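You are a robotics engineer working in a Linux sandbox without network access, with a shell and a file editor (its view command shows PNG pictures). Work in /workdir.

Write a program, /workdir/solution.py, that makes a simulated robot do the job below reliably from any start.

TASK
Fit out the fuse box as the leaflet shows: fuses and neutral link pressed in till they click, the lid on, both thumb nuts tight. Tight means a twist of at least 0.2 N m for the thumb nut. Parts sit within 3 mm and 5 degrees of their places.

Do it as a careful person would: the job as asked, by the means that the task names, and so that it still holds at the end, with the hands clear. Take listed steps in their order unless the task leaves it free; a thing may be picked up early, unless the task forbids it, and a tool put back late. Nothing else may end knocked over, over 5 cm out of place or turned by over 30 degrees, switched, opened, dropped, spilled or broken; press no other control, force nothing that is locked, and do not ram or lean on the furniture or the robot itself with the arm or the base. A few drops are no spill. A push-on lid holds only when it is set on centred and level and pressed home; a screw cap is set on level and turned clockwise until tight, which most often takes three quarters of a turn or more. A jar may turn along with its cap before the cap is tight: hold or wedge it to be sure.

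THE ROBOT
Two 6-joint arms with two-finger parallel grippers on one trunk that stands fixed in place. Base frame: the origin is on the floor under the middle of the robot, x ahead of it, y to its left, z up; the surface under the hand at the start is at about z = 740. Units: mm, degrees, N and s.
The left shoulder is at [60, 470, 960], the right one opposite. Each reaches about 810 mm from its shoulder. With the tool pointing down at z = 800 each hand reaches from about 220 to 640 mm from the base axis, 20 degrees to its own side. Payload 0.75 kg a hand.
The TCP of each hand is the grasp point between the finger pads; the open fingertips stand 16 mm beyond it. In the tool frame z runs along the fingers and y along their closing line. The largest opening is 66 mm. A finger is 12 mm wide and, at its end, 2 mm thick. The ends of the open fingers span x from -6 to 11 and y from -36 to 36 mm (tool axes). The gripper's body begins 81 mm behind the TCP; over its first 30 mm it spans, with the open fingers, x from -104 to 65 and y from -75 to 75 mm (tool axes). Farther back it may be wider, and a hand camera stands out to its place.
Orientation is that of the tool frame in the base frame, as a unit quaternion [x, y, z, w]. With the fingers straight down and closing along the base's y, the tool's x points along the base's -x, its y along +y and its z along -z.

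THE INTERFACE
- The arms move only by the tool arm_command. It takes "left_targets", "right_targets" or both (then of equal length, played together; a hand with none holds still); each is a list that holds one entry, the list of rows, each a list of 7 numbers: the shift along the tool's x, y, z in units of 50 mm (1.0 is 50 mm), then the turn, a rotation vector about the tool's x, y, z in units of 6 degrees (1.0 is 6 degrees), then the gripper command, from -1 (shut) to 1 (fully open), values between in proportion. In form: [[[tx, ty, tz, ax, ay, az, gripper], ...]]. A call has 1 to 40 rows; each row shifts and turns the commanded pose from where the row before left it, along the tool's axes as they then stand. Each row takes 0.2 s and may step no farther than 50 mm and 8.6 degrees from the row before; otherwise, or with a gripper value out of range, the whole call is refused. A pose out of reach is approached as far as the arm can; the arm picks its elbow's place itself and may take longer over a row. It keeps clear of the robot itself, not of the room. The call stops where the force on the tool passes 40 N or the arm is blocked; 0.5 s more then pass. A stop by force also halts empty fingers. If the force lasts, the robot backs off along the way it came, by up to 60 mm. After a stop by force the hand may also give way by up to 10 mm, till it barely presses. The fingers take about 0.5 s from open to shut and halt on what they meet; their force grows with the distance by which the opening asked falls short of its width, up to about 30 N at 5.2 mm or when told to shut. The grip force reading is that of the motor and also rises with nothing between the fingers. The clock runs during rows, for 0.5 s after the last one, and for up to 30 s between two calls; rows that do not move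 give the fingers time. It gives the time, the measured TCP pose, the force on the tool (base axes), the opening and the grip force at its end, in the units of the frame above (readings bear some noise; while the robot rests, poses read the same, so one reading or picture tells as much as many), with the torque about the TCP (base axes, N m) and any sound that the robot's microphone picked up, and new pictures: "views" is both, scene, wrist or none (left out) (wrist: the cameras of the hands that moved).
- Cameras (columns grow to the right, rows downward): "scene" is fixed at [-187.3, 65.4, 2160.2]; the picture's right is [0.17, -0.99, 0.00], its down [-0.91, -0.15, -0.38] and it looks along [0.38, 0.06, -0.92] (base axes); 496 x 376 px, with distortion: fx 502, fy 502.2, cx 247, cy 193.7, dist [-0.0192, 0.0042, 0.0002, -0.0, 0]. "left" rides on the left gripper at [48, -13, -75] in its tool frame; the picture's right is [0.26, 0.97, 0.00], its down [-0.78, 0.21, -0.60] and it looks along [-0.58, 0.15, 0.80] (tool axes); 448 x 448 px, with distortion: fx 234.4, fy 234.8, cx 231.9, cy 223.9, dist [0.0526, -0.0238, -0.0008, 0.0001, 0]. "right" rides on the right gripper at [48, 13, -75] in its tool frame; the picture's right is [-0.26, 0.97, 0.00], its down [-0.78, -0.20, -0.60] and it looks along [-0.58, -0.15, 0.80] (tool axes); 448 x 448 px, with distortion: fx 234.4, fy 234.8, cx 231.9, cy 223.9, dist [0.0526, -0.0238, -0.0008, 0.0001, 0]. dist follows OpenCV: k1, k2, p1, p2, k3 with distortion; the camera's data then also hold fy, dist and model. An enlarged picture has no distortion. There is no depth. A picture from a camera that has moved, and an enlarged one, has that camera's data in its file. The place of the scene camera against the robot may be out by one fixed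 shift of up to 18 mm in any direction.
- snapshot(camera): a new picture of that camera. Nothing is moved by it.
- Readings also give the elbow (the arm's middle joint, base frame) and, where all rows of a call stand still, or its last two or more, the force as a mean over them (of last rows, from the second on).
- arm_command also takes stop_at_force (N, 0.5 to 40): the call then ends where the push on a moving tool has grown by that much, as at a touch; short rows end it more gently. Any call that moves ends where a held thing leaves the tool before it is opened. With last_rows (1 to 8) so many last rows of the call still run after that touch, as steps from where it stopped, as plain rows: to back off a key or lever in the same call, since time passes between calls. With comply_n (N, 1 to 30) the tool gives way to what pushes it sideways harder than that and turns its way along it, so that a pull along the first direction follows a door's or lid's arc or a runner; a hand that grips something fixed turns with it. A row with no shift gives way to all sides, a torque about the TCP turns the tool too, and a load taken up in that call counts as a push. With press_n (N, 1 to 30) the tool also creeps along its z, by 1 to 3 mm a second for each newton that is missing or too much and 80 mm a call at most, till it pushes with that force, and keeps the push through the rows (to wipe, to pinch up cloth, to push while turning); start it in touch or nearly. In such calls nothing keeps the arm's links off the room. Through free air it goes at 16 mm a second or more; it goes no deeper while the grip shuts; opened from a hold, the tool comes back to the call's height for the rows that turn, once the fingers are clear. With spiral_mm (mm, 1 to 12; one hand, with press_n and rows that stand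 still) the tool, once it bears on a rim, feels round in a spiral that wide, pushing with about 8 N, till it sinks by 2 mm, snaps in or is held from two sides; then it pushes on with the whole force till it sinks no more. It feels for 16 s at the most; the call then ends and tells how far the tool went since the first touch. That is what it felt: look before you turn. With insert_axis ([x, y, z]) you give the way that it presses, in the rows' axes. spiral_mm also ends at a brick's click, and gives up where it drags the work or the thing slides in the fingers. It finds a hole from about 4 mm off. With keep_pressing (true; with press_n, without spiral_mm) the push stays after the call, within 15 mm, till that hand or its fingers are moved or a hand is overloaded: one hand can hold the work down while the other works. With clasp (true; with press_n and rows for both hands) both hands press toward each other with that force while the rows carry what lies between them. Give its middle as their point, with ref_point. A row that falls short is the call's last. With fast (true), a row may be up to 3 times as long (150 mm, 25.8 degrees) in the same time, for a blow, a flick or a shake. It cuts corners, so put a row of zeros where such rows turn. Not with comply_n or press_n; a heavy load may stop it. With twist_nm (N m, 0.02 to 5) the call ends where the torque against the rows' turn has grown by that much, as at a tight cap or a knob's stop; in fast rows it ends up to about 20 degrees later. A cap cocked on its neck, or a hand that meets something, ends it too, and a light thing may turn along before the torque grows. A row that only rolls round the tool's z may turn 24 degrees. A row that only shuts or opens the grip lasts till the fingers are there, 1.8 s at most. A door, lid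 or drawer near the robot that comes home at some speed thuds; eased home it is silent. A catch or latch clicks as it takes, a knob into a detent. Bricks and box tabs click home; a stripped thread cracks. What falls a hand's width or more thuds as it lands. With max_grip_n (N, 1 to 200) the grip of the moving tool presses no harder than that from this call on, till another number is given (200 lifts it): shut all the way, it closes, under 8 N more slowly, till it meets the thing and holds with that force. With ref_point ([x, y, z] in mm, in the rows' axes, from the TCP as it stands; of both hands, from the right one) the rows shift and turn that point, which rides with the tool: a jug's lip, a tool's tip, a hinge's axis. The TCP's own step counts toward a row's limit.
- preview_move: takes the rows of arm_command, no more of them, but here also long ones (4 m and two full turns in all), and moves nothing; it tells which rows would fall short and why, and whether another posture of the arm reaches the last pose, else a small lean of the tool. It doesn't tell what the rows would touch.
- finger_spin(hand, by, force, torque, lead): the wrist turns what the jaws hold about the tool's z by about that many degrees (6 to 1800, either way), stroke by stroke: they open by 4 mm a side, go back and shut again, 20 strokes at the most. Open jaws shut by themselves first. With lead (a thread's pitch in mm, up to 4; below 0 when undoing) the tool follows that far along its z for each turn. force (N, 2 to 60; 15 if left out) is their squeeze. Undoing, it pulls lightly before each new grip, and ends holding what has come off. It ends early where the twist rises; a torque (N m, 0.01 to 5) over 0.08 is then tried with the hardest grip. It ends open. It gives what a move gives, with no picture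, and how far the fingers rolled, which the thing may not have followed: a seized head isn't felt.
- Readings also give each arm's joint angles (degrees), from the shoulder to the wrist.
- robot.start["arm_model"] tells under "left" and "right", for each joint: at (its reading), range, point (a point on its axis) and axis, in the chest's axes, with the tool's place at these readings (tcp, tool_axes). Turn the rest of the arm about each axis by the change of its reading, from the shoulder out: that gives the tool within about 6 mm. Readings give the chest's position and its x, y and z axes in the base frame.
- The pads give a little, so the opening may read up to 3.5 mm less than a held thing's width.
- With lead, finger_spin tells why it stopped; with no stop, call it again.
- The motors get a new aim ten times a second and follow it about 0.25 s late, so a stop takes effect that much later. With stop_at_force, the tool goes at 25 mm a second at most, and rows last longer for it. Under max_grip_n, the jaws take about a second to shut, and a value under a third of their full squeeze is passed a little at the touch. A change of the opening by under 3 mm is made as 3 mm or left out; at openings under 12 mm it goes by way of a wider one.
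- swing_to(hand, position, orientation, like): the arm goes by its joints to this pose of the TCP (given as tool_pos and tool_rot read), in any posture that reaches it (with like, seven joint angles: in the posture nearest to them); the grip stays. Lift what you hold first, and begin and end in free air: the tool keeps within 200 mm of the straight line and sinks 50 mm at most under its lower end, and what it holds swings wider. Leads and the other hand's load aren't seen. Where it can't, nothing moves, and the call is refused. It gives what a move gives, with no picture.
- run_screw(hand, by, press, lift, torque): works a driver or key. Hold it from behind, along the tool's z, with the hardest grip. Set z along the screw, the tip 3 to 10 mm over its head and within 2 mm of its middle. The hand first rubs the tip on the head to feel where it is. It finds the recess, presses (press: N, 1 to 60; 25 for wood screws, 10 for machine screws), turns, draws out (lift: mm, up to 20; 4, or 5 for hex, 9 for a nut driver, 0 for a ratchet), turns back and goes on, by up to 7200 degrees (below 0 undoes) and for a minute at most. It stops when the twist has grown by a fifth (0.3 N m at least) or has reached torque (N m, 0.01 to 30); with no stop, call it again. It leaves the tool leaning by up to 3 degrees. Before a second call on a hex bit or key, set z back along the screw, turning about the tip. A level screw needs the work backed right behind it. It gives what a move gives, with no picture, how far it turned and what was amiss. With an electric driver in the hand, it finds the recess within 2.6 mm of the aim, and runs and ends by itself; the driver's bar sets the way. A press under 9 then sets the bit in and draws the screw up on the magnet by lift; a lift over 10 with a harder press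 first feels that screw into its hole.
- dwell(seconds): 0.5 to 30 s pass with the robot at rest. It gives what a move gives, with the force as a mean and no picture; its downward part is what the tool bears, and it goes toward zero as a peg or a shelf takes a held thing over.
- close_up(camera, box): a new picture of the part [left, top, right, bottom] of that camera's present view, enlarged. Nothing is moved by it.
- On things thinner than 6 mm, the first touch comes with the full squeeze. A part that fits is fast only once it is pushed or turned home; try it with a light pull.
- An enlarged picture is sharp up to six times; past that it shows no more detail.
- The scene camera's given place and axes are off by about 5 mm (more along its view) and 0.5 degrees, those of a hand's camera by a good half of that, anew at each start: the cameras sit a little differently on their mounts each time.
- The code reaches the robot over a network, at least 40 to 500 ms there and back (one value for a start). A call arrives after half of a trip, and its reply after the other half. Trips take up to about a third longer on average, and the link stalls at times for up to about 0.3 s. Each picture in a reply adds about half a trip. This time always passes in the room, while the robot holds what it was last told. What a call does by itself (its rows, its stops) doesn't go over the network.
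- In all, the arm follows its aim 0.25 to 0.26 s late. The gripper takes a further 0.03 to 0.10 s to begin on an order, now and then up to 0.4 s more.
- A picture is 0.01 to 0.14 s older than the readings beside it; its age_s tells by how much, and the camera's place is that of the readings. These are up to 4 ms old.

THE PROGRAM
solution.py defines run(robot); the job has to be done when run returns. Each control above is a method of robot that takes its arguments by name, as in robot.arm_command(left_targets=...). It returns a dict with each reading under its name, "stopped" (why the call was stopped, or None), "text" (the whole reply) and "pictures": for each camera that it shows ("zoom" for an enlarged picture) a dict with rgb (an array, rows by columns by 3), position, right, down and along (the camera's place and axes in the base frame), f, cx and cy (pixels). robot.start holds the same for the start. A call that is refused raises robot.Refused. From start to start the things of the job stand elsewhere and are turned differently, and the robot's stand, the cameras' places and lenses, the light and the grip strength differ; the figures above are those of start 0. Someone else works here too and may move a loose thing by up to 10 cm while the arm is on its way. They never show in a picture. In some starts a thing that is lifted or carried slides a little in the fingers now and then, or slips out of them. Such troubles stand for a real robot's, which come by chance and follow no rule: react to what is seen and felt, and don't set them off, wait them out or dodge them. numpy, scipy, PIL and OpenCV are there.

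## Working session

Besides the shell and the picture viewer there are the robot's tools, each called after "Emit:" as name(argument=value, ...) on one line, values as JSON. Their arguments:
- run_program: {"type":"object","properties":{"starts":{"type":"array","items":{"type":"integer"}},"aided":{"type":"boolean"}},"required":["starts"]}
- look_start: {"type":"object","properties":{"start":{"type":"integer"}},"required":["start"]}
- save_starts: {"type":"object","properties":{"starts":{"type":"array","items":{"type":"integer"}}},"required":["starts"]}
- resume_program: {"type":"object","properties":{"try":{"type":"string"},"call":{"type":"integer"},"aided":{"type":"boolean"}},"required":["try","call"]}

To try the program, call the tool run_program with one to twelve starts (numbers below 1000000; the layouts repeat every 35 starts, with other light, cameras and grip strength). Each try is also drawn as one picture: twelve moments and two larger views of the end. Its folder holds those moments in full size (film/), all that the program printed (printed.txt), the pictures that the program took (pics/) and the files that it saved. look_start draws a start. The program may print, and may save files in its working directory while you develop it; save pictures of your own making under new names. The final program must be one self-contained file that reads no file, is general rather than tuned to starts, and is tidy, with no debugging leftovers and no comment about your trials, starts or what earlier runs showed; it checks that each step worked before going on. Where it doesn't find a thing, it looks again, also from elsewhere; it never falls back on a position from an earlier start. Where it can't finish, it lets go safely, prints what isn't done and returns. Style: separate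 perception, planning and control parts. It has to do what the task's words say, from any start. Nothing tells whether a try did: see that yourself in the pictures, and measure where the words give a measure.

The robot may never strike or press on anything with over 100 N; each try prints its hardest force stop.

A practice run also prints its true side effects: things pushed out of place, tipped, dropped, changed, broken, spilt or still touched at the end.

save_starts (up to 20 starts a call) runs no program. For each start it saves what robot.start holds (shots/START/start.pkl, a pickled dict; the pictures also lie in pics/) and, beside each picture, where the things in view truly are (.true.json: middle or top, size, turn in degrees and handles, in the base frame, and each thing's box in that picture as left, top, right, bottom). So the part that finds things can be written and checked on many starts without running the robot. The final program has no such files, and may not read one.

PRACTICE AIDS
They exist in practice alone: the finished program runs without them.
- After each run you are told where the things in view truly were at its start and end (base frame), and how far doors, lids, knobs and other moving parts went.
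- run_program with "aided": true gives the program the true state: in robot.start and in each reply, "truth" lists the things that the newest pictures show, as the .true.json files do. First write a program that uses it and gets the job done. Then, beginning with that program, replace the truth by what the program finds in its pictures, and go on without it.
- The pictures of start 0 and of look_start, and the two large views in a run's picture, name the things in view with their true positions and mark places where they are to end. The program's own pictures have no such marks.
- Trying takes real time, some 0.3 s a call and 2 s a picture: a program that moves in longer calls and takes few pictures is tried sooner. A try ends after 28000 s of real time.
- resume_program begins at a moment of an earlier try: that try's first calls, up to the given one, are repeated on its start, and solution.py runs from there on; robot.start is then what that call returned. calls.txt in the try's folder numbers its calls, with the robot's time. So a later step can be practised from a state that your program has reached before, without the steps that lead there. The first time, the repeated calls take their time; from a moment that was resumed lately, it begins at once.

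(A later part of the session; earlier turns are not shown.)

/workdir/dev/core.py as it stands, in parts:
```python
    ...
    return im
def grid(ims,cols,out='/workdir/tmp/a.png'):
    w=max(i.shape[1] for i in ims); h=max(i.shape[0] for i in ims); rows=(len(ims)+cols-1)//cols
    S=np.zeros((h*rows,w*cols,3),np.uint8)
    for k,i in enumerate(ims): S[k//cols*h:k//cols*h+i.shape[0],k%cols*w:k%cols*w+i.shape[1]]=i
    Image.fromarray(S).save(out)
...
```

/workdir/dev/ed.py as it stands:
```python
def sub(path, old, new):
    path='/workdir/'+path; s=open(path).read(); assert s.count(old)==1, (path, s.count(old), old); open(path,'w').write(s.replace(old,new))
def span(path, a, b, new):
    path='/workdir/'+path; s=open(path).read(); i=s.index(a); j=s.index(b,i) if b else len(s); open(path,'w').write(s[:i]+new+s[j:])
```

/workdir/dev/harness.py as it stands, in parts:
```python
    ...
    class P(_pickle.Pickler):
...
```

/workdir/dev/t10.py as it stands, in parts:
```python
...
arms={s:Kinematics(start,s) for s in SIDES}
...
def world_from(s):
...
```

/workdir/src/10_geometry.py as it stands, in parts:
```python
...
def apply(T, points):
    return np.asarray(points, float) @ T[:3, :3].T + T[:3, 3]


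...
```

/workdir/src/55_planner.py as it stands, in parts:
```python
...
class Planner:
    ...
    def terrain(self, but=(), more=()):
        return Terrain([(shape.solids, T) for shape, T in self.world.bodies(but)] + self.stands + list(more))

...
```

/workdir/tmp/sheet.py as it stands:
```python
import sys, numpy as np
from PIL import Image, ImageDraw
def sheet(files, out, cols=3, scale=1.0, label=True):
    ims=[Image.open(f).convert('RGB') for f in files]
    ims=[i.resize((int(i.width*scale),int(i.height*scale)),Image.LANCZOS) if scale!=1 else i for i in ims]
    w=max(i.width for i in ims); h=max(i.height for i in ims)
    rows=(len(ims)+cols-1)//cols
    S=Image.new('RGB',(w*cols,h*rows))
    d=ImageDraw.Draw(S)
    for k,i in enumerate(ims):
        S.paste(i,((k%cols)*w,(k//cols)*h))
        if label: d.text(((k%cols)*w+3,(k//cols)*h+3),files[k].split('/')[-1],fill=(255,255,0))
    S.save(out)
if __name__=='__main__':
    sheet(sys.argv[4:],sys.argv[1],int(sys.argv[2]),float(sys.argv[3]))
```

Emit:
run_program(starts=[0,1,2,8], aided=true)

```text
start 0: the program ran to its end; ended at 268 s after 97 calls; force stops 0; side effects: none; picture: runs/018_start0/film.png
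truly, at the start (base frame, mm): wide grommet middle [249.0, 221.0, 753.0], turned 95.0 degrees; narrow grommet middle [536.0, 386.0, 753.0], turned -31.0 degrees; narrow grommet middle [240.0, 114.0, 753.0], turned -75.0 degrees; partition middle [513.0, 58.0, 779.0], turned -90.0 degrees; partition middle [513.0, 13.0, 779.0], turned -90.0 degrees; partition middle [513.0, -29.0, 779.0], turned -90.0 degrees; terminal cover middle [346.0, -277.0, 752.0], turned -4.0 degrees; terminal cover middle [243.0, 390.0, 752.0], turned 118.0 degrees; box lid middle [548.0, 611.0, 778.0], turned -94.0 degrees; blade fuse middle [419.0, -23.0, 754.0], turned -17.0 degrees; blade fuse middle [343.0, 57.0, 754.0], turned -168.0 degrees; blade fuse middle [315.0, -29.0, 754.0], turned 89.0 degrees; neutral link middle [291.0, -120.0, 751.0], turned 144.0 degrees; thumb nut middle [492.0, -103.0, 750.0], turned 29.0 degrees; thumb nut middle [504.0, -196.0, 750.0], turned -104.0 degrees; leaflet middle [714.0, 134.0, 873.0], turned -91.0 degrees
truly, at the end (base frame, mm): wide grommet middle [249.0, 221.0, 753.0], turned 95.0 degrees; narrow grommet middle [536.0, 386.0, 753.0], turned -31.0 degrees; narrow grommet middle [240.0, 114.0, 753.0], turned -75.0 degrees; partition middle [424.0, 201.0, 779.0], turned -90.0 degrees; partition middle [513.0, 13.0, 779.0], turned -90.0 degrees; partition middle [513.0, -29.0, 779.0], turned -90.0 degrees; terminal cover middle [346.0, -277.0, 752.0], turned -4.0 degrees; terminal cover middle [243.0, 390.0, 752.0], turned 118.0 degrees; box lid middle [548.0, 611.0, 778.0], turned -94.0 degrees; blade fuse middle [419.0, -23.0, 754.0], turned -17.0 degrees; blade fuse middle [343.0, 57.0, 754.0], turned -168.0 degrees; blade fuse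 middle [423.0, 274.0, 780.0], turned 90.0 degrees; neutral link middle [291.0, -120.0, 751.0], turned 144.0 degrees; thumb nut middle [492.0, -103.0, 750.0], turned 29.0 degrees; thumb nut middle [504.0, -196.0, 750.0], turned -104.0 degrees; leaflet middle [714.0, 134.0, 873.0], turned -91.0 degrees
fuse L2 held 25 [ 0.3 -0.1  0.2 -0.5  0.2 -0.4] 1
fuse L2 [ 0.1 -0.3  0.1 -0.5  0.5 -0.3]
partition 3 held 12 [ 0.3  0.3 -0.3  0.1  0.1 -0.1] 0
partition 3 [ 0.3 -0.1 -0.6  1.  -0.   0. ]
calls 97 real 389 s cpu 43 s

start 1: the program ran to its end; ended at 257 s after 115 calls; force stops 0; side effects: none; picture: runs/018_start1/film.png
truly, at the start (base frame, mm): wide grommet middle [263.0, 129.0, 753.0], turned 47.0 degrees; narrow grommet middle [276.0, 58.0, 753.0], turned -115.0 degrees; narrow grommet middle [539.0, 79.0, 753.0], turned 137.0 degrees; partition middle [513.0, -91.0, 779.0], turned -90.0 degrees; partition middle [513.0, -136.0, 779.0], turned -90.0 degrees; partition middle [513.0, -179.0, 779.0], turned -90.0 degrees; terminal cover middle [357.0, -250.0, 752.0], turned 74.0 degrees; terminal cover middle [245.0, 411.0, 752.0], turned 66.0 degrees; box lid middle [459.0, 393.0, 778.0], turned -63.0 degrees; blade fuse middle [278.0, 221.0, 754.0], turned -11.0 degrees; blade fuse middle [380.0, -66.0, 754.0], turned -79.0 degrees; blade fuse middle [348.0, -428.0, 754.0], turned 36.0 degrees; neutral link middle [256.0, -300.0, 751.0], turned -110.0 degrees; thumb nut middle [445.0, -223.0, 750.0], turned -9.0 degrees; thumb nut middle [499.0, -258.0, 750.0], turned -149.0 degrees
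truly, at the end (base frame, mm): wide grommet middle [263.0, 129.0, 753.0], turned 47.0 degrees; narrow grommet middle [276.0, 58.0, 753.0], turned -115.0 degrees; narrow grommet middle [539.0, 79.0, 753.0], turned 137.0 degrees; partition middle [513.0, -91.0, 779.0], turned -90.0 degrees; partition middle [513.0, -136.0, 779.0], turned -90.0 degrees; partition middle [513.0, -179.0, 779.0], turned -90.0 degrees; terminal cover middle [357.0, -250.0, 752.0], turned 74.0 degrees; terminal cover middle [481.0, 100.0, 782.0], turned -90.0 degrees; box lid middle [459.0, 393.0, 778.0], turned -63.0 degrees; blade fuse middle [278.0, 221.0, 754.0], turned -11.0 degrees; blade fuse middle [380.0, -66.0, 754.0], turned -79.0 degrees; blade fuse middle [348.0, -428.0, 754.0], turned 36.0 degrees; neutral link middle [423.0, 28.0, 780.0], turned 90.0 degrees; thumb nut middle [445.0, -223.0, 750.0], turned -9.0 degrees; thumb nut middle [499.0, -258.0, 750.0], turned -149.0 degrees; leaflet middle [742.0, 17.0, 873.0], turned -91.0 degrees
neutral link held 25 [-0.6 -0.2 -0.6 -0.7  0.6 -0. ] 1
neutral link [-0.7 -0.3 -0.5 -0.4  1.  -0.1]
green cover held 12 [ 0.1  0.1  1.1 -0.3  0.3  0.5] 0
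green cover [ 0.2  0.3  1.1 -0.4  0.5  0.5]
calls 115 real 389 s cpu 39 s

start 2: the program ran to its end; ended at 338 s after 141 calls; force stops 0; side effects: none; picture: runs/018_start2/film.png
truly, at the start (base frame, mm): wide grommet middle [252.0, 244.0, 753.0], turned -163.0 degrees; narrow grommet middle [248.0, 61.0, 753.0], turned 96.0 degrees; narrow grommet middle [517.0, 357.0, 753.0], turned 175.0 degrees; partition middle [513.0, 8.0, 779.0], turned -90.0 degrees; partition middle [513.0, -37.0, 779.0], turned -90.0 degrees; partition middle [513.0, -79.0, 779.0], turned -90.0 degrees; terminal cover middle [463.0, -305.0, 752.0], turned -35.0 degrees; terminal cover middle [266.0, 476.0, 752.0], turned 61.0 degrees; box lid middle [552.0, 580.0, 778.0], turned 95.0 degrees; blade fuse middle [327.0, -13.0, 754.0], turned -33.0 degrees; blade fuse middle [417.0, -41.0, 754.0], turned -3.0 degrees; blade fuse middle [517.0, -169.0, 754.0], turned 82.0 degrees; neutral link middle [332.0, -228.0, 751.0], turned -84.0 degrees; thumb nut middle [251.0, 151.0, 750.0], turned 5.0 degrees; thumb nut middle [634.0, -179.0, 750.0], turned -176.0 degrees; leaflet middle [718.0, 87.0, 873.0], turned -95.0 degrees
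truly, at the end (base frame, mm): wide grommet middle [252.0, 244.0, 753.0], turned -163.0 degrees; narrow grommet middle [248.0, 61.0, 753.0], turned 96.0 degrees; narrow grommet middle [517.0, 357.0, 753.0], turned 175.0 degrees; partition middle [423.0, 248.0, 779.0], turned -90.0 degrees; partition middle [423.0, 200.0, 779.0], turned -90.0 degrees; partition middle [513.0, -79.0, 779.0], turned -90.0 degrees; terminal cover middle [365.0, 200.0, 782.0], turned 90.0 degrees; terminal cover middle [266.0, 476.0, 752.0], turned 61.0 degrees; box lid middle [552.0, 580.0, 778.0], turned 95.0 degrees; blade fuse middle [327.0, -13.0, 754.0], turned -33.0 degrees; blade fuse middle [417.0, -41.0, 754.0], turned -3.0 degrees; blade fuse middle [517.0, -169.0, 754.0], turned 82.0 degrees; neutral link middle [332.0, -228.0, 751.0], turned -84.0 degrees; thumb nut middle [251.0, 151.0, 750.0], turned 5.0 degrees; thumb nut middle [634.0, -179.0, 750.0], turned -176.0 degrees; leaflet middle [718.0, 87.0, 873.0], turned -95.0 degrees
partition 1 held 12 [-0.2  0.6 -1.   0.3  0.3 -0.1] 0
partition 1 [-0.4  0.4 -0.8 -0.   0.1  0. ]
partition 2 held 12 [-0.6  0.2 -1.3  0.  -0.3 -0.2] 0
partition 2 [-0.3  0.2 -0.8  0.1 -0.3  0.1]
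yellow cover held 12 [-0.6  0.4  0.9  0.6 -0.1  0.1] 0
yellow cover [-0.8  0.3  0.8 -0.5 -0.5  0.1]
calls 141 real 542 s cpu 53 s

start 8: the program ran to its end; ended at 334 s after 133 calls; force stops 0; side effects: none; picture: runs/018_start8/film.png
truly, at the start (base frame, mm): wide grommet middle [325.0, -53.0, 753.0], turned -84.0 degrees; narrow grommet middle [314.0, 299.0, 753.0], turned -89.0 degrees; narrow grommet middle [367.0, -53.0, 753.0], turned -112.0 degrees; partition middle [513.0, -42.0, 779.0], turned -90.0 degrees; partition middle [513.0, -87.0, 779.0], turned -90.0 degrees; partition middle [513.0, -129.0, 779.0], turned -90.0 degrees; terminal cover middle [416.0, -119.0, 752.0], turned -88.0 degrees; terminal cover middle [252.0, 451.0, 752.0], turned -64.0 degrees; box lid middle [473.0, 448.0, 778.0], turned -95.0 degrees; blade fuse middle [249.0, 3.0, 754.0], turned -139.0 degrees; blade fuse middle [319.0, -231.0, 754.0], turned 57.0 degrees; blade fuse middle [254.0, -94.0, 754.0], turned 71.0 degrees; neutral link middle [618.0, -210.0, 751.0], turned -79.0 degrees; thumb nut middle [579.0, -279.0, 750.0], turned 91.0 degrees; thumb nut middle [448.0, -277.0, 750.0], turned -80.0 degrees
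truly, at the end (base frame, mm): wide grommet middle [325.0, -53.0, 753.0], turned -84.0 degrees; narrow grommet middle [314.0, 299.0, 753.0], turned -89.0 degrees; narrow grommet middle [367.0, -53.0, 753.0], turned -112.0 degrees; partition middle [513.0, -42.0, 779.0], turned -90.0 degrees; partition middle [513.0, -87.0, 779.0], turned -90.0 degrees; partition middle [513.0, -129.0, 779.0], turned -90.0 degrees; terminal cover middle [416.0, -119.0, 752.0], turned -88.0 degrees; terminal cover middle [252.0, 451.0, 752.0], turned -64.0 degrees; box lid middle [423.0, 149.0, 814.0], turned -90.0 degrees; blade fuse middle [249.0, 3.0, 754.0], turned -139.0 degrees; blade fuse middle [319.0, -231.0, 754.0], turned 57.0 degrees; blade fuse middle [254.0, -94.0, 754.0], turned 71.0 degrees; neutral link middle [618.0, -210.0, 751.0], turned -79.0 degrees; thumb nut middle [579.0, -279.0, 750.0], turned 91.0 degrees; thumb nut middle [503.0, 240.0, 840.0], turned 116.0 degrees; leaflet middle [756.0, 67.0, 873.0], turned -90.0 degrees
lid held 12 [ 0.2 -1.4 -0.1 -0.  -0.   0.1] 0
lid [ 0.1 -1.5 -0.3 -0.   0.1 -0.2]
far thumb nut [  -0.1    0.2   -0.6   -0.5    0.5 -161.9]
calls 133 real 515 s cpu 38 s
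```

```bash
cd /workdir
sed -n '/FIT left far thumb/,$p' runs/018_start8/dev.txt | cut -c1-190 | grep -v "see " | head -90; grep -c hover runs/018_start*/dev.txt;  grep TROUBLE runs/018_start*/dev.txt
```

```text
  85   312s FIT left far thumb nut lean 0 q [26.6 35.7 77.4  2.  67.3 -1.8] offsets [ 1.  -0.2  0.3 -1.8 -0.5 -1.1]
  85   312s   catch_thread left
  85   312s   hover left
  86   323s     l rows 25 at [501.6 237.4 877.9] miss [ 0.1 -0.9 -0.3 -0.1 -0.2 -0.4] F [-3.1  0.6 -2.2] gap 25.3  
  88   330s     l rows  3 at [501.7 238.6 864.2] miss [ 0.1  0.1  0.2 -0.1 -0.   0.2] F [-0.6  0.8 -0.8] gap 25.3  
  90   337s     l rows  5 at [501.5 238.7 856.8] miss [-0.2  0.2  1.6 -0.1 -0.2  0. ] F [-6.   3.1  0.9] gap 24.5 push [-0. -0. -2.] 
  91   343s     roll 320 True at [502.  238.1 856.6] q6 -159.3 T 0.04 gap 24.3 [-5.1, 1.8, -1.4] None None [([503.0, 240.0, 846.0], 110.0)]
  92   346s     l rows  4 at [501.9 238.1 856.7] miss [-0.1 -0.   0.1  0.1  0.1 -0.2] F [ -4.3   2.5 -11.8] gap 24.1 push [0. 0. 9.] 
  93   349s     l rows  3 at [502.1 238.1 856.6] miss [ 0.1 -0.   0.   0.  -0.  -0. ] F [-0.3 -0.4 -0.7] gap 24.1 push [0. 0. 0.] 
  93   349s   release left
  94   352s   screw_down left
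  96   358s     roll -319 True at [502.4 237.4 857.4] q6 159.7 T -0.03 gap 41.1 [-3.7, 2.0, -0.6] None None [([503.0, 240.0, 846.0], 109.0)]
  97   359s     l rows  1 at [501.3 237.  851.8] miss [ 0.  -1.2 -0.5 -0.1 -0.1 -0.1] F [-0.6  0.6 -1.8] gap 41.1  
  98   362s    shut 24.5 9.9
  99   373s     roll 320 True at [501.3 237.9 851.1] q6 -159.4 T 0.03 gap 24.5 [1.9, -0.6, 0.6] None None [([503.0, 240.0, 845.0], 151.0)]
 101   379s     roll -320 True at [501.9 238.1 852.2] q6 159.8 T 0.03 gap 41.5 [-2.0, 1.2, -2.1] None None [([503.0, 240.0, 845.0], 150.0)]
 102   382s    shut 24.7 10.3
 103   392s     roll 320 True at [501.9 237.8 851.9] q6 -159.4 T 0.02 gap 24.5 [3.4, -1.6, -0.4] None None [([503.0, 240.0, 844.0], -166.0)]
 105   398s     roll -320 True at [501.7 237.  852.2] q6 159.1 T -0.03 gap 41.5 [-0.7, -0.1, -0.2] None None [([503.0, 240.0, 844.0], -166.0)]
 106   401s    shut 24.8 10.1
 107   407s     roll 320 True at [502.5 237.7 852.1] q6 -159.2 T 0.05 gap 24.5 [0.6, -0.5, 0.3] None None [([503.0, 240.0, 843.0], -121.0)]
 109   414s     roll -320 True at [502.3 237.3 852.3] q6 159.3 T -0.03 gap 40.5 [5.4, -2.9, 0.0] None None [([503.0, 240.0, 843.0], -122.0)]
 110   417s    shut 24.8 10.0
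 111   424s     roll 320 True at [502.5 237.5 852. ] q6 -159.6 T 0.03 gap 24.5 [4.3, -1.4, 0.0] None None [([503.0, 240.0, 842.0], -77.0)]
 113   432s     roll -320 True at [501.2 237.9 852.5] q6 159.6 T 0.02 gap 40.5 [0.3, 0.5, -1.3] None None [([503.0, 240.0, 842.0], -77.0)]
 114   436s    shut 24.8 10.4
 115   445s     roll 320 True at [502.2 237.8 852.3] q6 -159.8 T 0.04 gap 24.5 [-1.7, 1.3, 0.2] None None [([503.0, 240.0, 842.0], -32.0)]
 117   453s     roll -320 True at [502.6 236.9 853.4] q6 159.7 T 0.02 gap 40.5 [1.3, -1.4, 0.3] None None [([503.0, 240.0, 842.0], -32.0)]
 118   455s     l rows  1 at [502.2 238.2 854.5] miss [ 0.9  0.1  2.2  0.  -0.   0.1] F [-6.2  3.  -1.9] gap 40.5  
 119   460s    shut 24.7 9.6
 120   468s     roll 320 True at [503.1 237.6 853.9] q6 -159.4 T 0.04 gap 24.5 [1.6, -1.3, 0.3] None None [([503.0, 240.0, 841.0], 14.0)]
 122   472s     roll -320 True at [502.1 237.7 854. ] q6 159.2 T 0.00 gap 40.5 [-5.5, 2.8, -0.6] None None [([503.0, 240.0, 841.0], 14.0)]
 123   477s    shut 24.7 9.9
 124   488s     roll 320 False at [501.6 238.4 853.5] q6 -93.8 T -0.19 gap 24.7 [-3.0, 1.0, 0.4] stopped in row 12 (left hand): the torque grew by the amount asked; the commanded pose is now
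 127   498s     roll -254 True at [502.  238.3 852.7] q6 159.8 T 0.02 gap 40.5 [4.4, -3.8, -0.3] None None [([503.0, 240.0, 840.0], 125.0)]
 128   500s    shut 25.7 33.2
 129   504s     roll 6 True at [501.4 237.8 852.5] q6 156.5 T 0.35 gap 25.7 [0.5, -1.2, -0.5] None None [([503.0, 240.0, 840.0], 121.0)]
 130   507s     roll 6 True at [501.4 237.9 852.4] q6 151.2 T 0.44 gap 25.7 [-0.6, -0.7, 0.5] None None [([503.0, 240.0, 840.0], 116.0)]
 131   510s   withdraw left
 132   513s     l rows  4 at [500.8 238.3 876.4] miss [-0.4  0.3 -1.1 -0.1 -0.1  0.1] F [ 3.1 -0.6  0. ] gap 40.6  
runs/018_start0/dev.txt:2
runs/018_start1/dev.txt:2
runs/018_start2/dev.txt:3
runs/018_start8/dev.txt:2
```

```bash
cd /workdir; sed -n '/FIT left lid/,/TAKE/p' runs/018_start8/dev.txt | cut -c1-170; sed -n '/FIT left green/,$p' runs/018_start1/dev.txt | cut -c1-170
```

```text
  43   157s FIT left lid lean 0 q [ 40.9  33.   82.4   1.8  65.1 -47.7] offsets [ 0.9 -0.4  0.5 -1.8 -0.5 -1.4]
  43   157s   enter left
  43   157s   hover left
  44   166s     l rows 15 at [416.7 146.1 925. ] miss [-3.  -0.3  0.5  0.   0.2 -0.4] F [-5.1  3.  -6.2] gap 15.6  
  45   168s       see  fuse box#2         sup 0.45 n 900 d [ 0.8 -0.8  0.4 -0.2 -0.1 -0. ]
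  45   168s       see  lid#5              sup 0.77 n 443 d [ 0.2 -0.4 -0.  -0.1 -0.1  0.1]
  46   174s     l rows  6 at [421.3 146.3 899.3] miss [ 1.3 -0.5  1.1  0.2 -0.2  0.1] F [ 3.4 -3.7 -3.5] gap 15.6  
  47   178s     l rows  6 at [420.7 145.5 872.3] miss [ 0.8 -1.3  0.5 -0.2 -0.1 -0.1] F [ 4.5 -2.9 -3.1] gap 15.6  
  48   180s       see  fuse box#2         sup 0.41 n 795 d [ 0.1 -0.1  0.4 -0.   0.1 -0. ]
  48   180s       see  lid#5              sup 0.76 n 442 d [ 0.1 -0.1 -0.  -0.  -0.1  0. ]
  49   182s     l rows  1 at [419.7 147.2 870.6] miss [-0.4  0.5 -0.1  0.2  0.1 -0.1] F [-0.4  1.  -3.6] gap 15.6  
  50   186s     l rows  4 at [420.  146.3 856.6] miss [-0.1 -0.5 -0.1  0.1  0.1 -0. ] F [-1.5  2.4 -5.1] gap 15.6 push [0. 0. 0.] 
  51   187s       see  fuse box#2         sup 0.38 n 778 d [ 0.  -0.4  0.  -0.   0.1 -0. ]
  51   188s       see  lid#5              sup 0.75 n 443 d [ 0.  -0.1 -0.  -0.1 -0.   0.1]
  51   188s   press left
  52   192s     l rows  3 at [420.2 145.3 853. ] miss [ 0.1 -1.4  0.8 -0.   0.1 -0. ] F [-0.1 -0.1  2.5] gap 15.6 push [-0. -0. -4.] 
  53   198s     l rows  6 at [420.2 145.3 853. ] miss [ 0. -0.  0. -0.  0. -0.] F [-2.7  2.5  7.7] gap 15.6 push [ -0.  -0. -12.] 
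  54   202s     l rows  3 at [420.2 145.2 853.1] miss [ 0.  -0.1  0.1  0.  -0.2  0. ] F [-0.6 -0.4 -1.9] gap 15.6 push [0. 0. 0.] 
  55   204s       see  fuse box#2         sup 0.38 n 768 d [ 0.1 -0.3  0.1 -0.   0.  -0. ]
  55   204s       see  lid#5              sup 0.75 n 442 d [-0.   0.  -0.  -0.   0.   0.1]
  55   204s   release left
  56   207s   withdraw left
  57   210s     l rows  4 at [421.  143.9 877.7] miss [ 0.2 -0.4 -0.6 -0.  -0.1  0.1] F [ 3.  -2.7 -0.6] gap 21.6  
  58   211s       see  fuse box#2         sup 0.36 n 900 d [-0.  0. -0. -0.  0. -0.]
  58   211s       see  lid#5              sup 0.71 n 521 d [-0.1 -0.1 -0.3 -0.1  0.1 -0.3]
  59   214s TAKE right thumb nut#8 [ 440.3 -278.   750. ] width 27.0 lean -15 q [ 33.7  31.  108.5 -24.3  34.   85.7]
  98   331s FIT left green cover lean 20 q [  46.4   43.8   76.8  -19.6   48.7 -121.2] offsets [ 1.  -0.1 -0.2  0.2 -1.4 -0.6]
  98   331s   enter left
  98   331s   hover left
  99   344s     l rows 30 at [467.6  93.3 860.7] miss [-5.2  0.8 -3.2  0.4  0.3 -0.1] F [-1.   2.  -3.1] gap 42.8  
 100   346s       see  fuse box#2         sup 0.71 n 696 d [ 0.6  0.1  0.1 -0.1  0.  -0. ]
 100   346s       see  green cover#3      sup 0.73 n 552 d [ 0.1 -0.4  0.6  0.   0.1  0.1]
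 101   350s     l rows  2 at [470.7  93.5 858.6] miss [-2.6  0.4 -2.   0.4  0.2 -0.3] F [-1.2  1.8 -1.6] gap 42.8  
 102   355s     l rows  9 at [471.5  93.6 811.4] miss [-1.8  0.5 -3.   0.3  0.3 -0.2] F [-0.7  1.5 -2.9] gap 42.8  
 103   356s       see  fuse box#2         sup 0.72 n 644 d [ 0.2 -0.3  0.3 -0.1  0.1  0.1]
 103   357s       see  green cover#3      sup 0.66 n 553 d [ 0.1 -0.1  0.1  0.   0.2  0. ]
 104   360s     l rows  1 at [474.5  91.8 814.6] miss [ 1.2 -1.2  1.3 -0.1 -0.2  0.1] F [ 2.6 -2.3 -1. ] gap 42.8  
 105   362s     l rows  1 at [474.2  91.9 814.5] miss [ 0.9 -1.1  1.1 -0.2 -0.1 -0.1] F [ 2.  -2.8 -0.7] gap 42.8  
 106   364s     l rows  1 at [472.4  94.2 812.1] miss [-0.9  1.2 -1.2  0.3  0.1 -0. ] F [-2.9  3.4 -0.4] gap 42.8  
 107   367s     l rows  4 at [473.2  92.8 797.9] miss [-0.1 -0.2 -1.4  0.2  0.3  0.2] F [-0.7  1.6 -2.5] gap 42.8 push [0. 0. 0.] 
 108   368s       see  fuse box#2         sup 0.70 n 620 d [ 0.3 -0.   0.1  0.   0.   0. ]
 108   368s       see  green cover#3      sup 0.66 n 527 d [-0.1 -0.3  0.2  0.2  0.4 -0.1]
 108   368s   press left
 109   372s     l rows  3 at [473.9  92.6 795.8] miss [ 0.6 -0.5  1.9  0.2 -0.1  0.1] F [0.9 0.4 6.3] gap 42.8 push [-0. -0. -4.] 
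 110   377s     l rows  6 at [473.5  92.9 795.9] miss [-0.4  0.3  0.1  0.1  0.1  0.2] F [-2.5  2.8 10.6] gap 42.8 push [ -0.  -0. -12.] 
 111   381s     l rows  3 at [473.5  92.9 796. ] miss [ 0.  -0.   0.1 -0.  -0.   0.1] F [-3.2  2.3 -0.5] gap 42.8 push [0. 0. 0.] 
 112   382s       see  fuse box#2         sup 0.72 n 608 d [ 0.1  0.1  0.1  0.  -0.  -0.1]
 112   382s       see  green cover#3      sup 0.67 n 539 d [-0.1 -0.3  0.2  0.2  0.4  0. ]
 112   382s   release left
 113   385s   withdraw left
 114   388s     l rows  4 at [474.2  92.3 824.6] miss [ 0.4 -0.6  3.4 -0.4 -0.3  0.2] F [-2.5  2.2  0.2] gap 50.8  
 115   389s       see  fuse box#2         sup 0.74 n 735 d [ 0.1  0.1  0.  -0.   0.   0. ]
 115   389s       see  green cover#3      sup 0.72 n 487 d [ 0.3 -0.1  0.   0.2  0.1 -0. ]
```

```bash
cd /workdir/dev; cat t10.py; cat ../src/35_plan_view.py
```

```text
from core import *
import time
start=load('007_start0')[0][3]
arms={s:Kinematics(start,s) for s in SIDES}
KN={k.name:k for g in SEARCH_ORDER for k in g}
def world_from(s):
    W=World(); items=[]
    if os.path.exists(f'/workdir/tmp/found{s}.pkl'):
        items=pickle.load(open(f'/workdir/tmp/found{s}.pkl','rb')); b=items[2][1]
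        off=np.array([423.4,98+50*round((b[1,3]-103)/50)])-b[:2,3]
        items=[(n,shift(*off)@T) for n,T in items]
    else:
        tr={}
        for f in glob.glob(f'/workdir/shots/{s}/pics/*.true.json'):
            for t in json.load(open(f))['things']: tr[t['name'],tuple(t['centre'])]=t
        P=np.array([t['centre'] for t in tr.values() if t['name']=='partition']).mean(0)
        items=[('rack',shift(P[0],P[1],740)),('fuse box',shift(423.4,98+50*round((P[1]+235-98)/50),740))]
        for t in tr.values():
            n=t['name']; c=t['centre']
            if n=='partition': continue
            n={'box lid':'lid','blade fuse':'fuse','terminal cover':'green cover' if c[1]>200 else 'yellow cover'}.get(n,n)
            k=KN[n]; R=turn(z=t['yaw']+(90 if n in('lid','leaflet','fuse','neutral link') else 0))@k.rests[-1 if t['tilt']>45 else 0][0]
            m=apply(R,k.shape.centre if n!='leaflet' else (96,0,0))
            items.append((n,shift(c[0]-m[0],c[1]-m[1],740)@R))
    for n,T in items:
        th=[t for t in W.all(KN[n]) if not t.known][0]; th.put(None,th.kind.settled(T),spread(1,1)); th.known=True
    for p,y in zip(W.all(PARTITION),RACK_SLOTS): p.put(W.rack,shift(0,y,6),spread(1,1)); p.known=True
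    W.table=np.array([(180,-400),(900,-400),(900,760),(180,760)],np.float32)
    return W
def lean(T): 
    return np.sign(T[2,0])*angle(T[:3,2],-EZ)
if __name__=='__main__':
  for s in map(int,sys.argv[1:]):
    W=world_from(s); P=Planner(W,arms); t0=time.time(); out=[]; n=0
    for seat in sum(STEPS,[]):
        cands=[t for t in W.all(seat.kind) if t.known and t.seat is None]
        if not cands: out.append(seat.name[:9]+':none'); continue
        opts=[(P.next_move(t,seat,P.terrain([t])),t) for t in cands[:1]]
        m,t=opts[0]
        if seat.kind is NUT: m=P.next_move(t,seat,P.terrain([t]+W.all(LID)),later=P.terrain([t]))
        pass; txt=seat.name.replace('grommet','g').replace('partition','p').replace('thumb ','').replace('neutral ','').replace(' cover','')+':'
        held=None
        while m is not None:
            n+=1; txt+=f"{m.side[0].upper()}{m.cost:.0f}({lean(t.pose@m.grip.pose):.0f},{lean(m.target@m.grip.pose):.0f})"
            t.put(None,m.target,spread(1,1))
            if m.final: break
            held=(SIDES[m.side=='left'],m.onward) if m.onward else None
            txt+='^' if held else '>'
            m=P.next_move(t,seat,P.terrain([t]),held)
        if m is None: txt+='FAIL'
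        t.put(W.box,seat.pose,spread(1,1)); t.seat=seat; out.append(txt)
    print(s,'box y %.0f'%W.box.pose[1,3],'%.0fs'%(time.time()-t0),n,'moves',' '.join(out),flush=True)


# =====================================================================================
# Perception, second layer: finding things on the table by their colours and outlines.
# =====================================================================================

AREA_LOW, AREA_HIGH = np.array([170.0, -520.0]), np.array([820.0, 800.0])
FAIR_MATCH, GOOD_MATCH = 0.3, 0.5


def top_view(views):
    """Joins pictures from one viewpoint, the best last, into one that looks straight down. Its pixels
    are millimetres on the table: columns run along -y and rows along -x."""
    eye = views[0].pose[:3, 3]
    rows, columns = (AREA_HIGH - AREA_LOW).astype(int)
    top = View(dict(rgb=np.zeros((rows, columns, 3), np.uint8), f=eye[2] - TABLE_Z, position=eye, right=-EY, down=-EX,
                    along=-EZ, cx=AREA_HIGH[1] - eye[1] + 0.5, cy=AREA_HIGH[0] - eye[0] + 0.5))
    rays = top.rays(np.dstack(np.meshgrid(np.arange(columns), np.arange(rows)))) @ top.pose[:3, :3].T
    picture = np.zeros((rows, columns, 3), np.float32)
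    top.covered = np.zeros((rows, columns), bool)
    for view in views:
        local = rays @ view.pose[:3, :3]
        pixels = view.project(1000 * local)
        inside = view.shows(pixels, 1) & (local[..., 2] > 0)
        inside &= cv2.remap(view.hidden.astype(np.uint8), pixels.astype(np.float32), None, cv2.INTER_NEAREST) == 0
        warped = cv2.remap(view.rgb, pixels.astype(np.float32), None, cv2.INTER_CUBIC).astype(np.float32)
        shared = inside & top.covered
        if shared.sum() > 1000:
            warped *= picture[shared].mean(axis=0) / warped[shared].mean(axis=0)
        picture[inside] = warped[inside]
        top.covered |= inside
    top.rgb = np.clip(picture, 0, 255).astype(np.uint8)
    return top


def colour_names(rgb):
    """The name of the colour of each pixel of a picture in which the table has its usual colour."""
    rgb = np.asarray(rgb, np.float32)
    hue, saturation, value = np.moveaxis(cv2.cvtColor(rgb.reshape(-1, 1, 3), cv2.COLOR_RGB2HSV).reshape(rgb.shape), -1, 0)
    cold = (hue > 175) & (hue < 260)
    strong = saturation > 0.27
    return np.select([value < np.interp(saturation, (0.15, 0.3, 0.5, 0.55), (82, 58, 50, 0)), cold & (saturation > 0.58), cold & (saturation > 0.19),
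                      strong & ((hue < 11) | (hue > 330)), strong & (hue < 39), strong & (hue < 75), strong & (hue <= 175)],
                     ["black", "blue", "table", "red", "brown", "yellow", "green"], "pale")


def silhouette(view, bodies, margin=0):
    """Mask of the pixels that (shape, pose) pairs cover."""
    mask = np.zeros(view.size[::-1], np.uint8)
    for shape, T in bodies:
        for solid in shape.solids:
            corners = apply(T, solid.points)
            if corners[:, 2].max() > 1:
                pixels = np.clip(view.project(corners), -2e4, 2e4).round().astype(np.int32)
                cv2.fillConvexPoly(mask, cv2.convexHull(pixels), 1)
    return cv2.dilate(mask, disc(margin)) > 0


def disc(radius):
    return cv2.getStructuringElement(cv2.MORPH_ELLIPSE, (2 * int(radius) + 1,) * 2)


class Finder:
    """Looks for things in a top view. Poses are given in the base frame, as that view has it."""

    def __init__(self, top):
        self.top, self.into = top, inv(top.pose)
        seen = top.rgb[top.covered].astype(float)
        blueness = seen[:, 2] / (seen[:, 0] + DARK_FLOOR)
        table = np.median(seen[(blueness >= np.median(blueness)) & (seen.sum(axis=1) > 120)], axis=0)
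        self.names = np.where(top.covered, colour_names(top.blurred(1.0) * (TABLE_COLOUR / table)), "")
        bare = cv2.morphologyEx((self.names == "table").astype(np.uint8), cv2.MORPH_OPEN, disc(8))
        self.table = np.zeros_like(bare)
        if bare.any():
            cv2.fillConvexPoly(self.table, cv2.convexHull(cv2.findNonZero(bare)), 1)

    def patches(self, kind, known, count):
        """Middles of the strongest patches of a kind's colour that the known bodies don't account for."""
        mask = (self.names == kind.colour) & (self.table > 0) & ~silhouette(self.top, known, 2)
        small = cv2.resize(mask.astype(np.float32), None, fx=0.25, fy=0.25, interpolation=cv2.INTER_AREA)
        sigma = kind.mark_radius / 4
        strength = cv2.GaussianBlur(small, (0, 0), sigma) - cv2.GaussianBlur(small, (0, 0), 2.5 * sigma)
        peaks = np.argwhere((strength == cv2.dilate(strength, disc(sigma + 1))) & (strength > 0.1 * strength.max())
                            & (strength > 0.003))
        return 4.0 * peaks[np.argsort(-strength[tuple(peaks.T)])[:count], ::-1] + 1.5

    def fill(self, kind, T, known):
        """How far the pixels that the thing should cover have the colours that it should show."""
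        rows, columns = np.nonzero(silhouette(self.top, [(kind.shape, T)])[::2, ::2] & self.top.covered[::2, ::2])
        colours, owner = cast(self.top, [(kind.shape, T), *known], 2.0 * np.c_[columns, rows])[2:4]
        if np.sum(owner == 0) < 20:
            return 0.0
        due, seen = colour_names(colours[owner == 0]), self.names[2 * rows, 2 * columns][owner == 0]
        return (np.mean(seen == due) + np.sum((seen == due) & (due == kind.colour)) / max(1, np.sum(due == kind.colour))) / 2

    def identify(self, kind, pixel, known):
        """The score, from 0 to 1, and the pose of the best match for a thing whose mark is near a pixel."""
        ray = self.top.pose[:3, :3] @ self.top.rays(pixel)
        eye = self.top.pose[:3, 3]
        grain = 2.0 if kind.slack < 20 else 4.0
        steps = np.arange(-kind.slack, kind.slack + 1, grain)
        moves = np.array(list(itertools.product(steps, steps)))
        trials = []
        for rest, headings in kind.rests:
            for yaw in headings:
                T = shift(z=TABLE_Z) @ turn(z=yaw) @ rest
                mark = apply(T, kind.mark)
                T = self.into @ pose(eye + ray * (mark[2] - eye[2]) / ray[2] - mark) @ T
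                outline = Outline(self.top, kind.shape, T, limit=140)
                if len(outline) >= 8:
                    votes = outline.vote(T, moves[:, None], grain)
                    trials.append((votes.max(), shift(*moves[votes.argmax()]) @ T))
        best = (0.0, None)
        for _, T in sorted(trials, key=lambda trial: -trial[0])[:4]:
            fit = search(self.top, kind.shape, T, spread(grain, grain, 1, 0.3, 0.3, 4), known, keep=1)
            best = max(best, (fit.support * self.fill(kind, fit.pose, known), fit.pose), key=lambda pair: pair[0])
        return best

    def find(self, kinds, bodies):
        """Looks for one thing for each entry of kinds, all of one colour, among known (shape, pose) bodies.
        Gives a pose or None for each."""
        known = [(shape, self.into @ T) for shape, T in bodies]
        matches, taken = [], np.zeros(self.names.shape, bool)
        for pixel in self.patches(kinds[0], known, len(kinds) + 4):
            if taken[int(pixel[1]), int(pixel[0])]:
                continue
            match = {kind: self.identify(kind, pixel, known) for kind in dict.fromkeys(kinds)}
            best = max(match, key=lambda kind: match[kind][0])
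            if match[best][0] > FAIR_MATCH:
                matches.append(match)
                taken |= silhouette(self.top, [(best.shape, match[best][1])], 3)
            if sum(max(score for score, _ in m.values()) > GOOD_MATCH for m in matches) >= len(kinds):
                break
        poses = [None] * len(kinds)
        scores = np.reshape([[match[kind][0] for kind in kinds] for match in matches], (-1, len(kinds)))
        for row, column in zip(*linear_sum_assignment(scores, maximize=True)):
            if scores[row, column] > FAIR_MATCH:
                poses[column] = self.top.pose @ matches[row][kinds[column]][1]
        return poses
```

```bash
cd /workdir/dev; export OMP_NUM_THREADS=1; (timeout 560 python3 t10.py 0 1 2 3 4 5 6 7 8 9 > ../tmp/p_a.txt 2>&1 &  timeout 560 python3 t10.py 10 11 12 13 14 15 16 17 18 19 > ../tmp/p_b.txt 2>&1; wait); cat ../tmp/p_a.txt ../tmp/p_b.txt | cut -c1-620
```

```text
0 box y 248 12s 26 moves far left g:L14(-20,-20) far right g:L26(-20,-20)>L8(0,0) near g:L26(0,0)>L8(0,-0) fuse L1:L24(-40,50)>L9(-10,-10) fuse L2:L34(-0,0)>R22(45,-45)>L10(0,0) fuse L3:R23(-45,45)>L10(0,0) link:R32(10,10)>L21(-50,40) p 1:L14(20,20) p 2:L19(20,20) p 3:R30(-50,-30)^L15(40,20) green:L9(10,10) yellow:R17(0,0)>L8(10,10) lid:L8(0,0) far nut:R22(-15,-15)>L11(0,0) near nut:R22(-0,0)>L11(0,0)
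1 box y 98 12s 26 moves far left g:L13(10,10) far right g:L19(-20,-20) near g:L9(-20,-20) fuse L1:R35(10,10)>R22(40,-50)>L9(10,10) fuse L2:L36(-0,0)>R24(40,-50)>L10(10,10) fuse L3:R34(10,10)>R23(40,-50)>L10(10,10) link:R33(20,20)>R21(-50,40) p 1:R30(-50,-30)^L15(40,20) p 2:R30(-50,-30)^L15(40,20) p 3:R21(20,20) green:L11(10,10) yellow:R17(-0,0)>L9(0,-0) lid:L8(0,0) far nut:R23(0,0)>L12(0,0) near nut:R11(-0,0)
2 box y 198 11s 25 moves far left g:L28(-0,0)>L10(-10,-10) far right g:L14(10,10) near g:L9(-10,-10) fuse L1:R21(-45,45)>L9(-10,-10) fuse L2:R33(-0,0)>R22(45,-45)>L10(0,0) fuse L3:R22(45,-45)>L10(0,0) link:R22(40,-50)>L8(0,0) p 1:L20(20,20) p 2:R30(50,40)^L15(30,20) p 3:R30(-50,-30)^L15(40,20) green:L9(10,10) yellow:R17(0,0)>L8(10,10) lid:L8(0,0) far nut:R24(-30,-30)>L11(0,-0) near nut:L14(-0,0)
3 box y 248 11s 22 moves far left g:L8(0,-0) far right g:L10(-10,-10) near g:L10(-10,-10) fuse L1:FAIL fuse L2:L34(-10,-10)>R23(40,-50)>L10(-10,-10) fuse L3:L22(-45,45)>L10(-10,-10) link:R33(-15,-15)>R22(-40,50)>L8(0,-0) p 1:L14(20,20) p 2:L19(20,20) p 3:R30(-50,-30)^L15(40,20) green:L8(10,10) yellow:L16(-20,-20) lid:L8(-0,-0) far nut:R22(-0,0)>L11(0,-0) near nut:R22(-0,0)>L11(0,-0)
4 box y 198 12s 25 moves far left g:L9(0,0) far right g:L11(-20,-20) near g:L27(-20,-20)>L8(0,0) fuse L1:R31(0,0)>R21(40,-50)>L8(0,0) fuse L2:R22(40,-50)>L10(0,0) fuse L3:R24(-40,50)>L10(0,0) link:R28(30,-60)>L8(0,0) p 1:L21(20,20) p 2:R30(50,40)^L15(30,20) p 3:R30(-50,-30)^L15(40,20) green:L8(10,10) yellow:R17(10,10)>L8(10,10) lid:L8(0,0) far nut:L12(0,0) near nut:R26(-30,-30)>L11(0,0)
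5 box y 98 9s 24 moves far left g:L10(0,0) far right g:R23(-10,-10)>L12(-20,-20) near g:R15(20,20) fuse L1:R24(45,-45)>L9(10,10) fuse L2:R33(40,-50)>L10(10,10) fuse L3:R35(-30,-30)>R23(40,-50)>L10(10,10) link:R11(20,20) p 1:R30(-50,-30)^L15(40,20) p 2:R30(-50,-30)^L15(40,20) p 3:R21(20,20) green:L9(0,0) yellow:R17(0,0)>L9(0,0) lid:L8(0,0) far nut:R25(-30,-30)>L12(0,0) near nut:R11(0,0)
6 box y 248 11s 24 moves far left g:L17(-20,-20) far right g:L13(-10,-10) near g:L9(0,0) fuse L1:L24(40,-50)>L9(-10,-10) fuse L2:L39(-20,-20)>R23(45,-45)>L10(0,0) fuse L3:R33(0,0)>R22(45,-45)>L10(0,0) link:R22(40,-50)>L8(0,0) p 1:L14(20,20) p 2:L20(20,20) p 3:R30(-50,-30)^L15(40,20) green:L8(10,10) yellow:L9(0,0) lid:L8(0,0) far nut:R22(0,0)>L11(0,0) near nut:R22(-15,-15)>L11(0,0)
7 box y 198 13s 27 moves far left g:L12(-10,-10) far right g:L9(-10,-10) near g:L10(10,10) fuse L1:R32(10,10)>R21(40,-50)>L8(0,0) fuse L2:L37(10,10)>R22(40,-50)>L10(0,0) fuse L3:R22(-45,45)>L10(-10,-10) link:R32(0,0)>R22(-45,45)>L8(0,0) p 1:L21(20,20) p 2:R30(50,40)^L15(30,20) p 3:R30(-50,-30)^L15(40,20) green:L9(10,10) yellow:R17(0,0)>L8(10,10) lid:L8(0,0) far nut:R22(15,15)>L11(0,0) near nut:R22(0,0)>L11(0,0)
8 box y 148 13s 28 moves far left g:L8(0,-0) far right g:L16(10,10) near g:L9(-10,-10) fuse L1:R34(0,0)>R24(45,-45)>L10(10,10) fuse L2:R35(20,20)>R24(45,-45)>L11(10,10) fuse L3:R35(30,30)>R22(45,-45)>L10(0,0) link:R34(-20,-20)>R21(-45,45) p 1:R30(50,40)^L15(30,20) p 2:R30(-50,-30)^L15(40,20) p 3:R30(-50,-30)^L15(40,20) green:L10(10,10) yellow:R17(10,10)>L9(10,10) lid:L8(0,0) far nut:R23(-0,0)>L11(0,0) near nut:R23(0,0)>L11(0,0)
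9 box y 248 11s 23 moves far left g:L9(-10,-10) far right g:L11(20,20) near g:L9(10,10) fuse L1:L16(20,20) fuse L2:R41(-30,-30)>R23(45,-45)>L10(-10,-10) fuse L3:L27(-40,50)>L10(-10,-10) link:L34(-10,-10)>L21(-50,40) p 1:L14(20,20) p 2:L19(20,20) p 3:R30(-50,-30)^L15(40,20) green:L9(10,10) yellow:R17(0,0)>L9(-10,-10) lid:L8(-0,0) far nut:R23(15,15)>L11(0,0) near nut:L22(15,15)>L11(0,0)
10 box y 198 9s 21 moves far left g:L10(10,10) far right g:L10(-0,0) near g:L9(-10,-10) fuse L1:R26(-45,45)>L9(-10,-10) fuse L2:R26(40,-50)>L11(20,20) fuse L3:L10(-0,0) link:R21(-45,45) p 1:L21(20,20) p 2:R30(50,40)^L15(30,20) p 3:R30(-50,-30)^L15(40,20) green:L9(10,10) yellow:R17(-0,0)>L8(10,10) lid:L8(-0,0) far nut:L24(-15,-15)>L11(0,0) near nut:L13(0,-0)
11 box y 98 11s 25 moves far left g:L10(10,10) far right g:R23(-20,-20)>L12(-20,-20) near g:L8(0,0) fuse L1:R37(10,10)>R25(-50,40)>L8(0,0) fuse L2:R35(0,0)>R23(40,-50)>L10(10,10) fuse L3:R24(40,-50)>L10(10,10) link:R18(-50,40) p 1:R30(-50,-30)^L15(40,20) p 2:R30(-50,-30)^L15(40,20) p 3:R21(20,20) green:L11(-10,-10) yellow:R17(0,0)>L9(0,0) lid:L8(0,0) far nut:R23(0,0)>L12(0,0) near nut:R11(0,0)
12 box y 98 10s 23 moves far left g:L23(0,-0) far right g:L12(-20,-20) near g:R14(20,20) fuse L1:R32(0,0)>R22(45,-45)>L9(-10,-10) fuse L2:R34(10,10)>R23(45,-45)>L10(-10,-10) fuse L3:L11(-0,0) link:R21(-50,40) p 1:R30(-50,-30)^L15(40,20) p 2:R30(-50,-30)^L15(40,20) p 3:R21(20,20) green:L10(10,10) yellow:R17(-0,0)>L9(0,-0) lid:L8(0,0) far nut:R23(-0,0)>L12(0,0) near nut:R11(-0,0)
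13 box y 198 13s 24 moves far left g:L12(0,0) far right g:FAIL near g:FAIL fuse L1:R22(40,-50)>L8(0,0) fuse L2:L39(20,20)>R23(-45,45)>L10(-10,-10) fuse L3:L24(-45,45)>L11(20,20) link:R26(30,-60)>L8(0,0) p 1:R34(50,30)^L14(40,20) p 2:R31(-50,-30)^L14(40,20) p 3:R30(50,40)^L15(30,20) green:L8(10,10) yellow:R17(0,0)>L8(10,10) lid:L8(0,0) far nut:R24(-30,-30)>L11(0,0) near nut:L26(-30,-30)>L12(0,0)
14 box y 248 10s 24 moves far left g:L9(-0,-0) far right g:L9(-10,-10) near g:L24(-0,0)>L8(0,0) fuse L1:R33(20,20)>R22(-45,45)>L9(10,10) fuse L2:L11(0,-0) fuse L3:L32(10,10)>R22(-45,45)>L10(0,-0) link:R24(-40,50)>L8(0,-0) p 1:L15(20,20) p 2:L21(20,20) p 3:R30(-50,-30)^L15(40,20) green:L8(10,10) yellow:L13(-30,-30) lid:L8(-0,0) far nut:R22(-15,-15)>L11(0,-0) near nut:R44(45,45)>L11(0,0)
15 box y 198 12s 27 moves far left g:L27(-20,-20)>L11(10,10) far right g:L9(-10,-10) near g:L8(-0,-0) fuse L1:L37(-30,-30)>R21(45,-45)>L8(0,0) fuse L2:R22(45,-45)>L10(0,0) fuse L3:R37(20,20)>R22(45,-45)>L10(0,0) link:R32(-0,0)>R22(40,-50)>L8(0,0) p 1:L20(20,20) p 2:R30(50,40)^L15(30,20) p 3:R30(-50,-30)^L15(40,20) green:L9(10,10) yellow:L16(-20,-20) lid:L8(-0,-0) far nut:R22(0,0)>L11(0,0) near nut:R22(15,15)>L11(0,0)
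16 box y 98 11s 26 moves far left g:L28(20,20)>L11(10,10) far right g:L16(10,10) near g:L14(0,0) fuse L1:R32(0,0)>R21(40,-50)>L9(10,10) fuse L2:R24(-40,50)>L10(10,10) fuse L3:R33(0,0)>R23(40,-50)>L10(10,10) link:R23(40,-50)>L8(10,10) p 1:R30(-50,-30)^L15(40,20) p 2:R30(-50,-30)^L15(40,20) p 3:R21(20,20) green:L10(10,10) yellow:R17(0,0)>L9(0,0) lid:L8(0,0) far nut:R24(-15,-15)>L12(0,0) near nut:R11(0,0)
17 box y 148 13s 27 moves far left g:L18(10,10) far right g:L11(10,10) near g:L20(30,30) fuse L1:R37(-20,-20)>L22(-45,45)>L9(10,10) fuse L2:R24(40,-50)>L10(-10,-10) fuse L3:R33(0,0)>R22(45,-45)>L10(-10,-10) link:R30(0,0)>R19(-50,40) p 1:R30(50,40)^L15(30,20) p 2:R30(-50,-30)^L15(40,20) p 3:R30(-50,-30)^L15(40,20) green:L10(10,10) yellow:R18(-10,-10)>L8(0,0) lid:L8(0,0) far nut:L28(-15,-15)>L13(0,0) near nut:R23(0,0)>L11(0,0)
18 box y 298 10s 25 moves far left g:L27(-20,-20)>L8(0,0) far right g:L22(30,30) near g:L25(20,20)>L8(0,0) fuse L1:L38(20,20)>L23(-40,50)>L8(0,0) fuse L2:R33(0,0)>R22(45,-45)>L10(-10,-10) fuse L3:L33(0,0)>R22(45,-45)>L10(0,0) link:R32(0,0)>R22(40,-50)>L8(0,0) p 1:L10(0,0) p 2:L11(0,0) p 3:L14(20,20) green:L18(20,20) yellow:L14(-30,-30) lid:L8(0,0) far nut:L22(15,15)>L11(0,0) near nut:FAIL
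19 box y 248 13s 24 moves far left g:L8(0,0) far right g:L12(10,10) near g:L26(-20,-20)>L9(0,0) fuse L1:R25(40,-50)>L9(-10,-10) fuse L2:R32(0,0)>R22(-45,45)>L10(0,0) fuse L3:R30(-40,50)>L10(0,0) link:L19(-50,40) p 1:L19(20,20) p 2:R35(50,30)^L14(40,20) p 3:R31(-50,-30)^L14(40,20) green:L8(10,10) yellow:L11(20,20) lid:L8(0,0) far nut:L24(-30,-30)>L11(0,0) near nut:R22(-15,-15)>L11(0,0)
```

```bash
cd /workdir/dev; cat > t11.py <<'EOF'
from t10 import *
ims=[]
for s in map(int,sys.argv[1:]):
    W=world_from(s); P=Planner(W,arms); T=P.terrain()
    h=T.heights[350:1050,500:1800].astype(float)
    im=cv2.applyColorMap(np.clip(h*2.2+(h>0)*30,0,255).astype(np.uint8)[::-1,::-1].copy(),cv2.COLORMAP_TURBO)
    for t in W.things:
        if t.known:
            c=apply(t.pose,t.shape.centre); cv2.putText(im,f"{t.kind.name[:8]} {c[0]:.0f},{c[1]:.0f}",(int(800-c[1])-30,int(850-c[0])),0,0.4,(255,255,255),1)
    for a in arms.values(): cv2.circle(im,(int(800-a.shoulder[1]),int(850-a.shoulder[0])),595,(0,255,255),1)
    cv2.putText(im,str(s),(10,30),0,1,(255,255,255),2); ims.append(cv2.resize(im,None,fx=0.9,fy=0.75))
cv2.imwrite('/workdir/tmp/a.png',np.vstack(ims))
EOF
python3 t11.py 3 13 18; python3 ../tmp/sheet.py ../tmp/b.png 3 1.0 ../shots/{3,13,18}/pics/000_scene.png
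```

```text
(no output)
```

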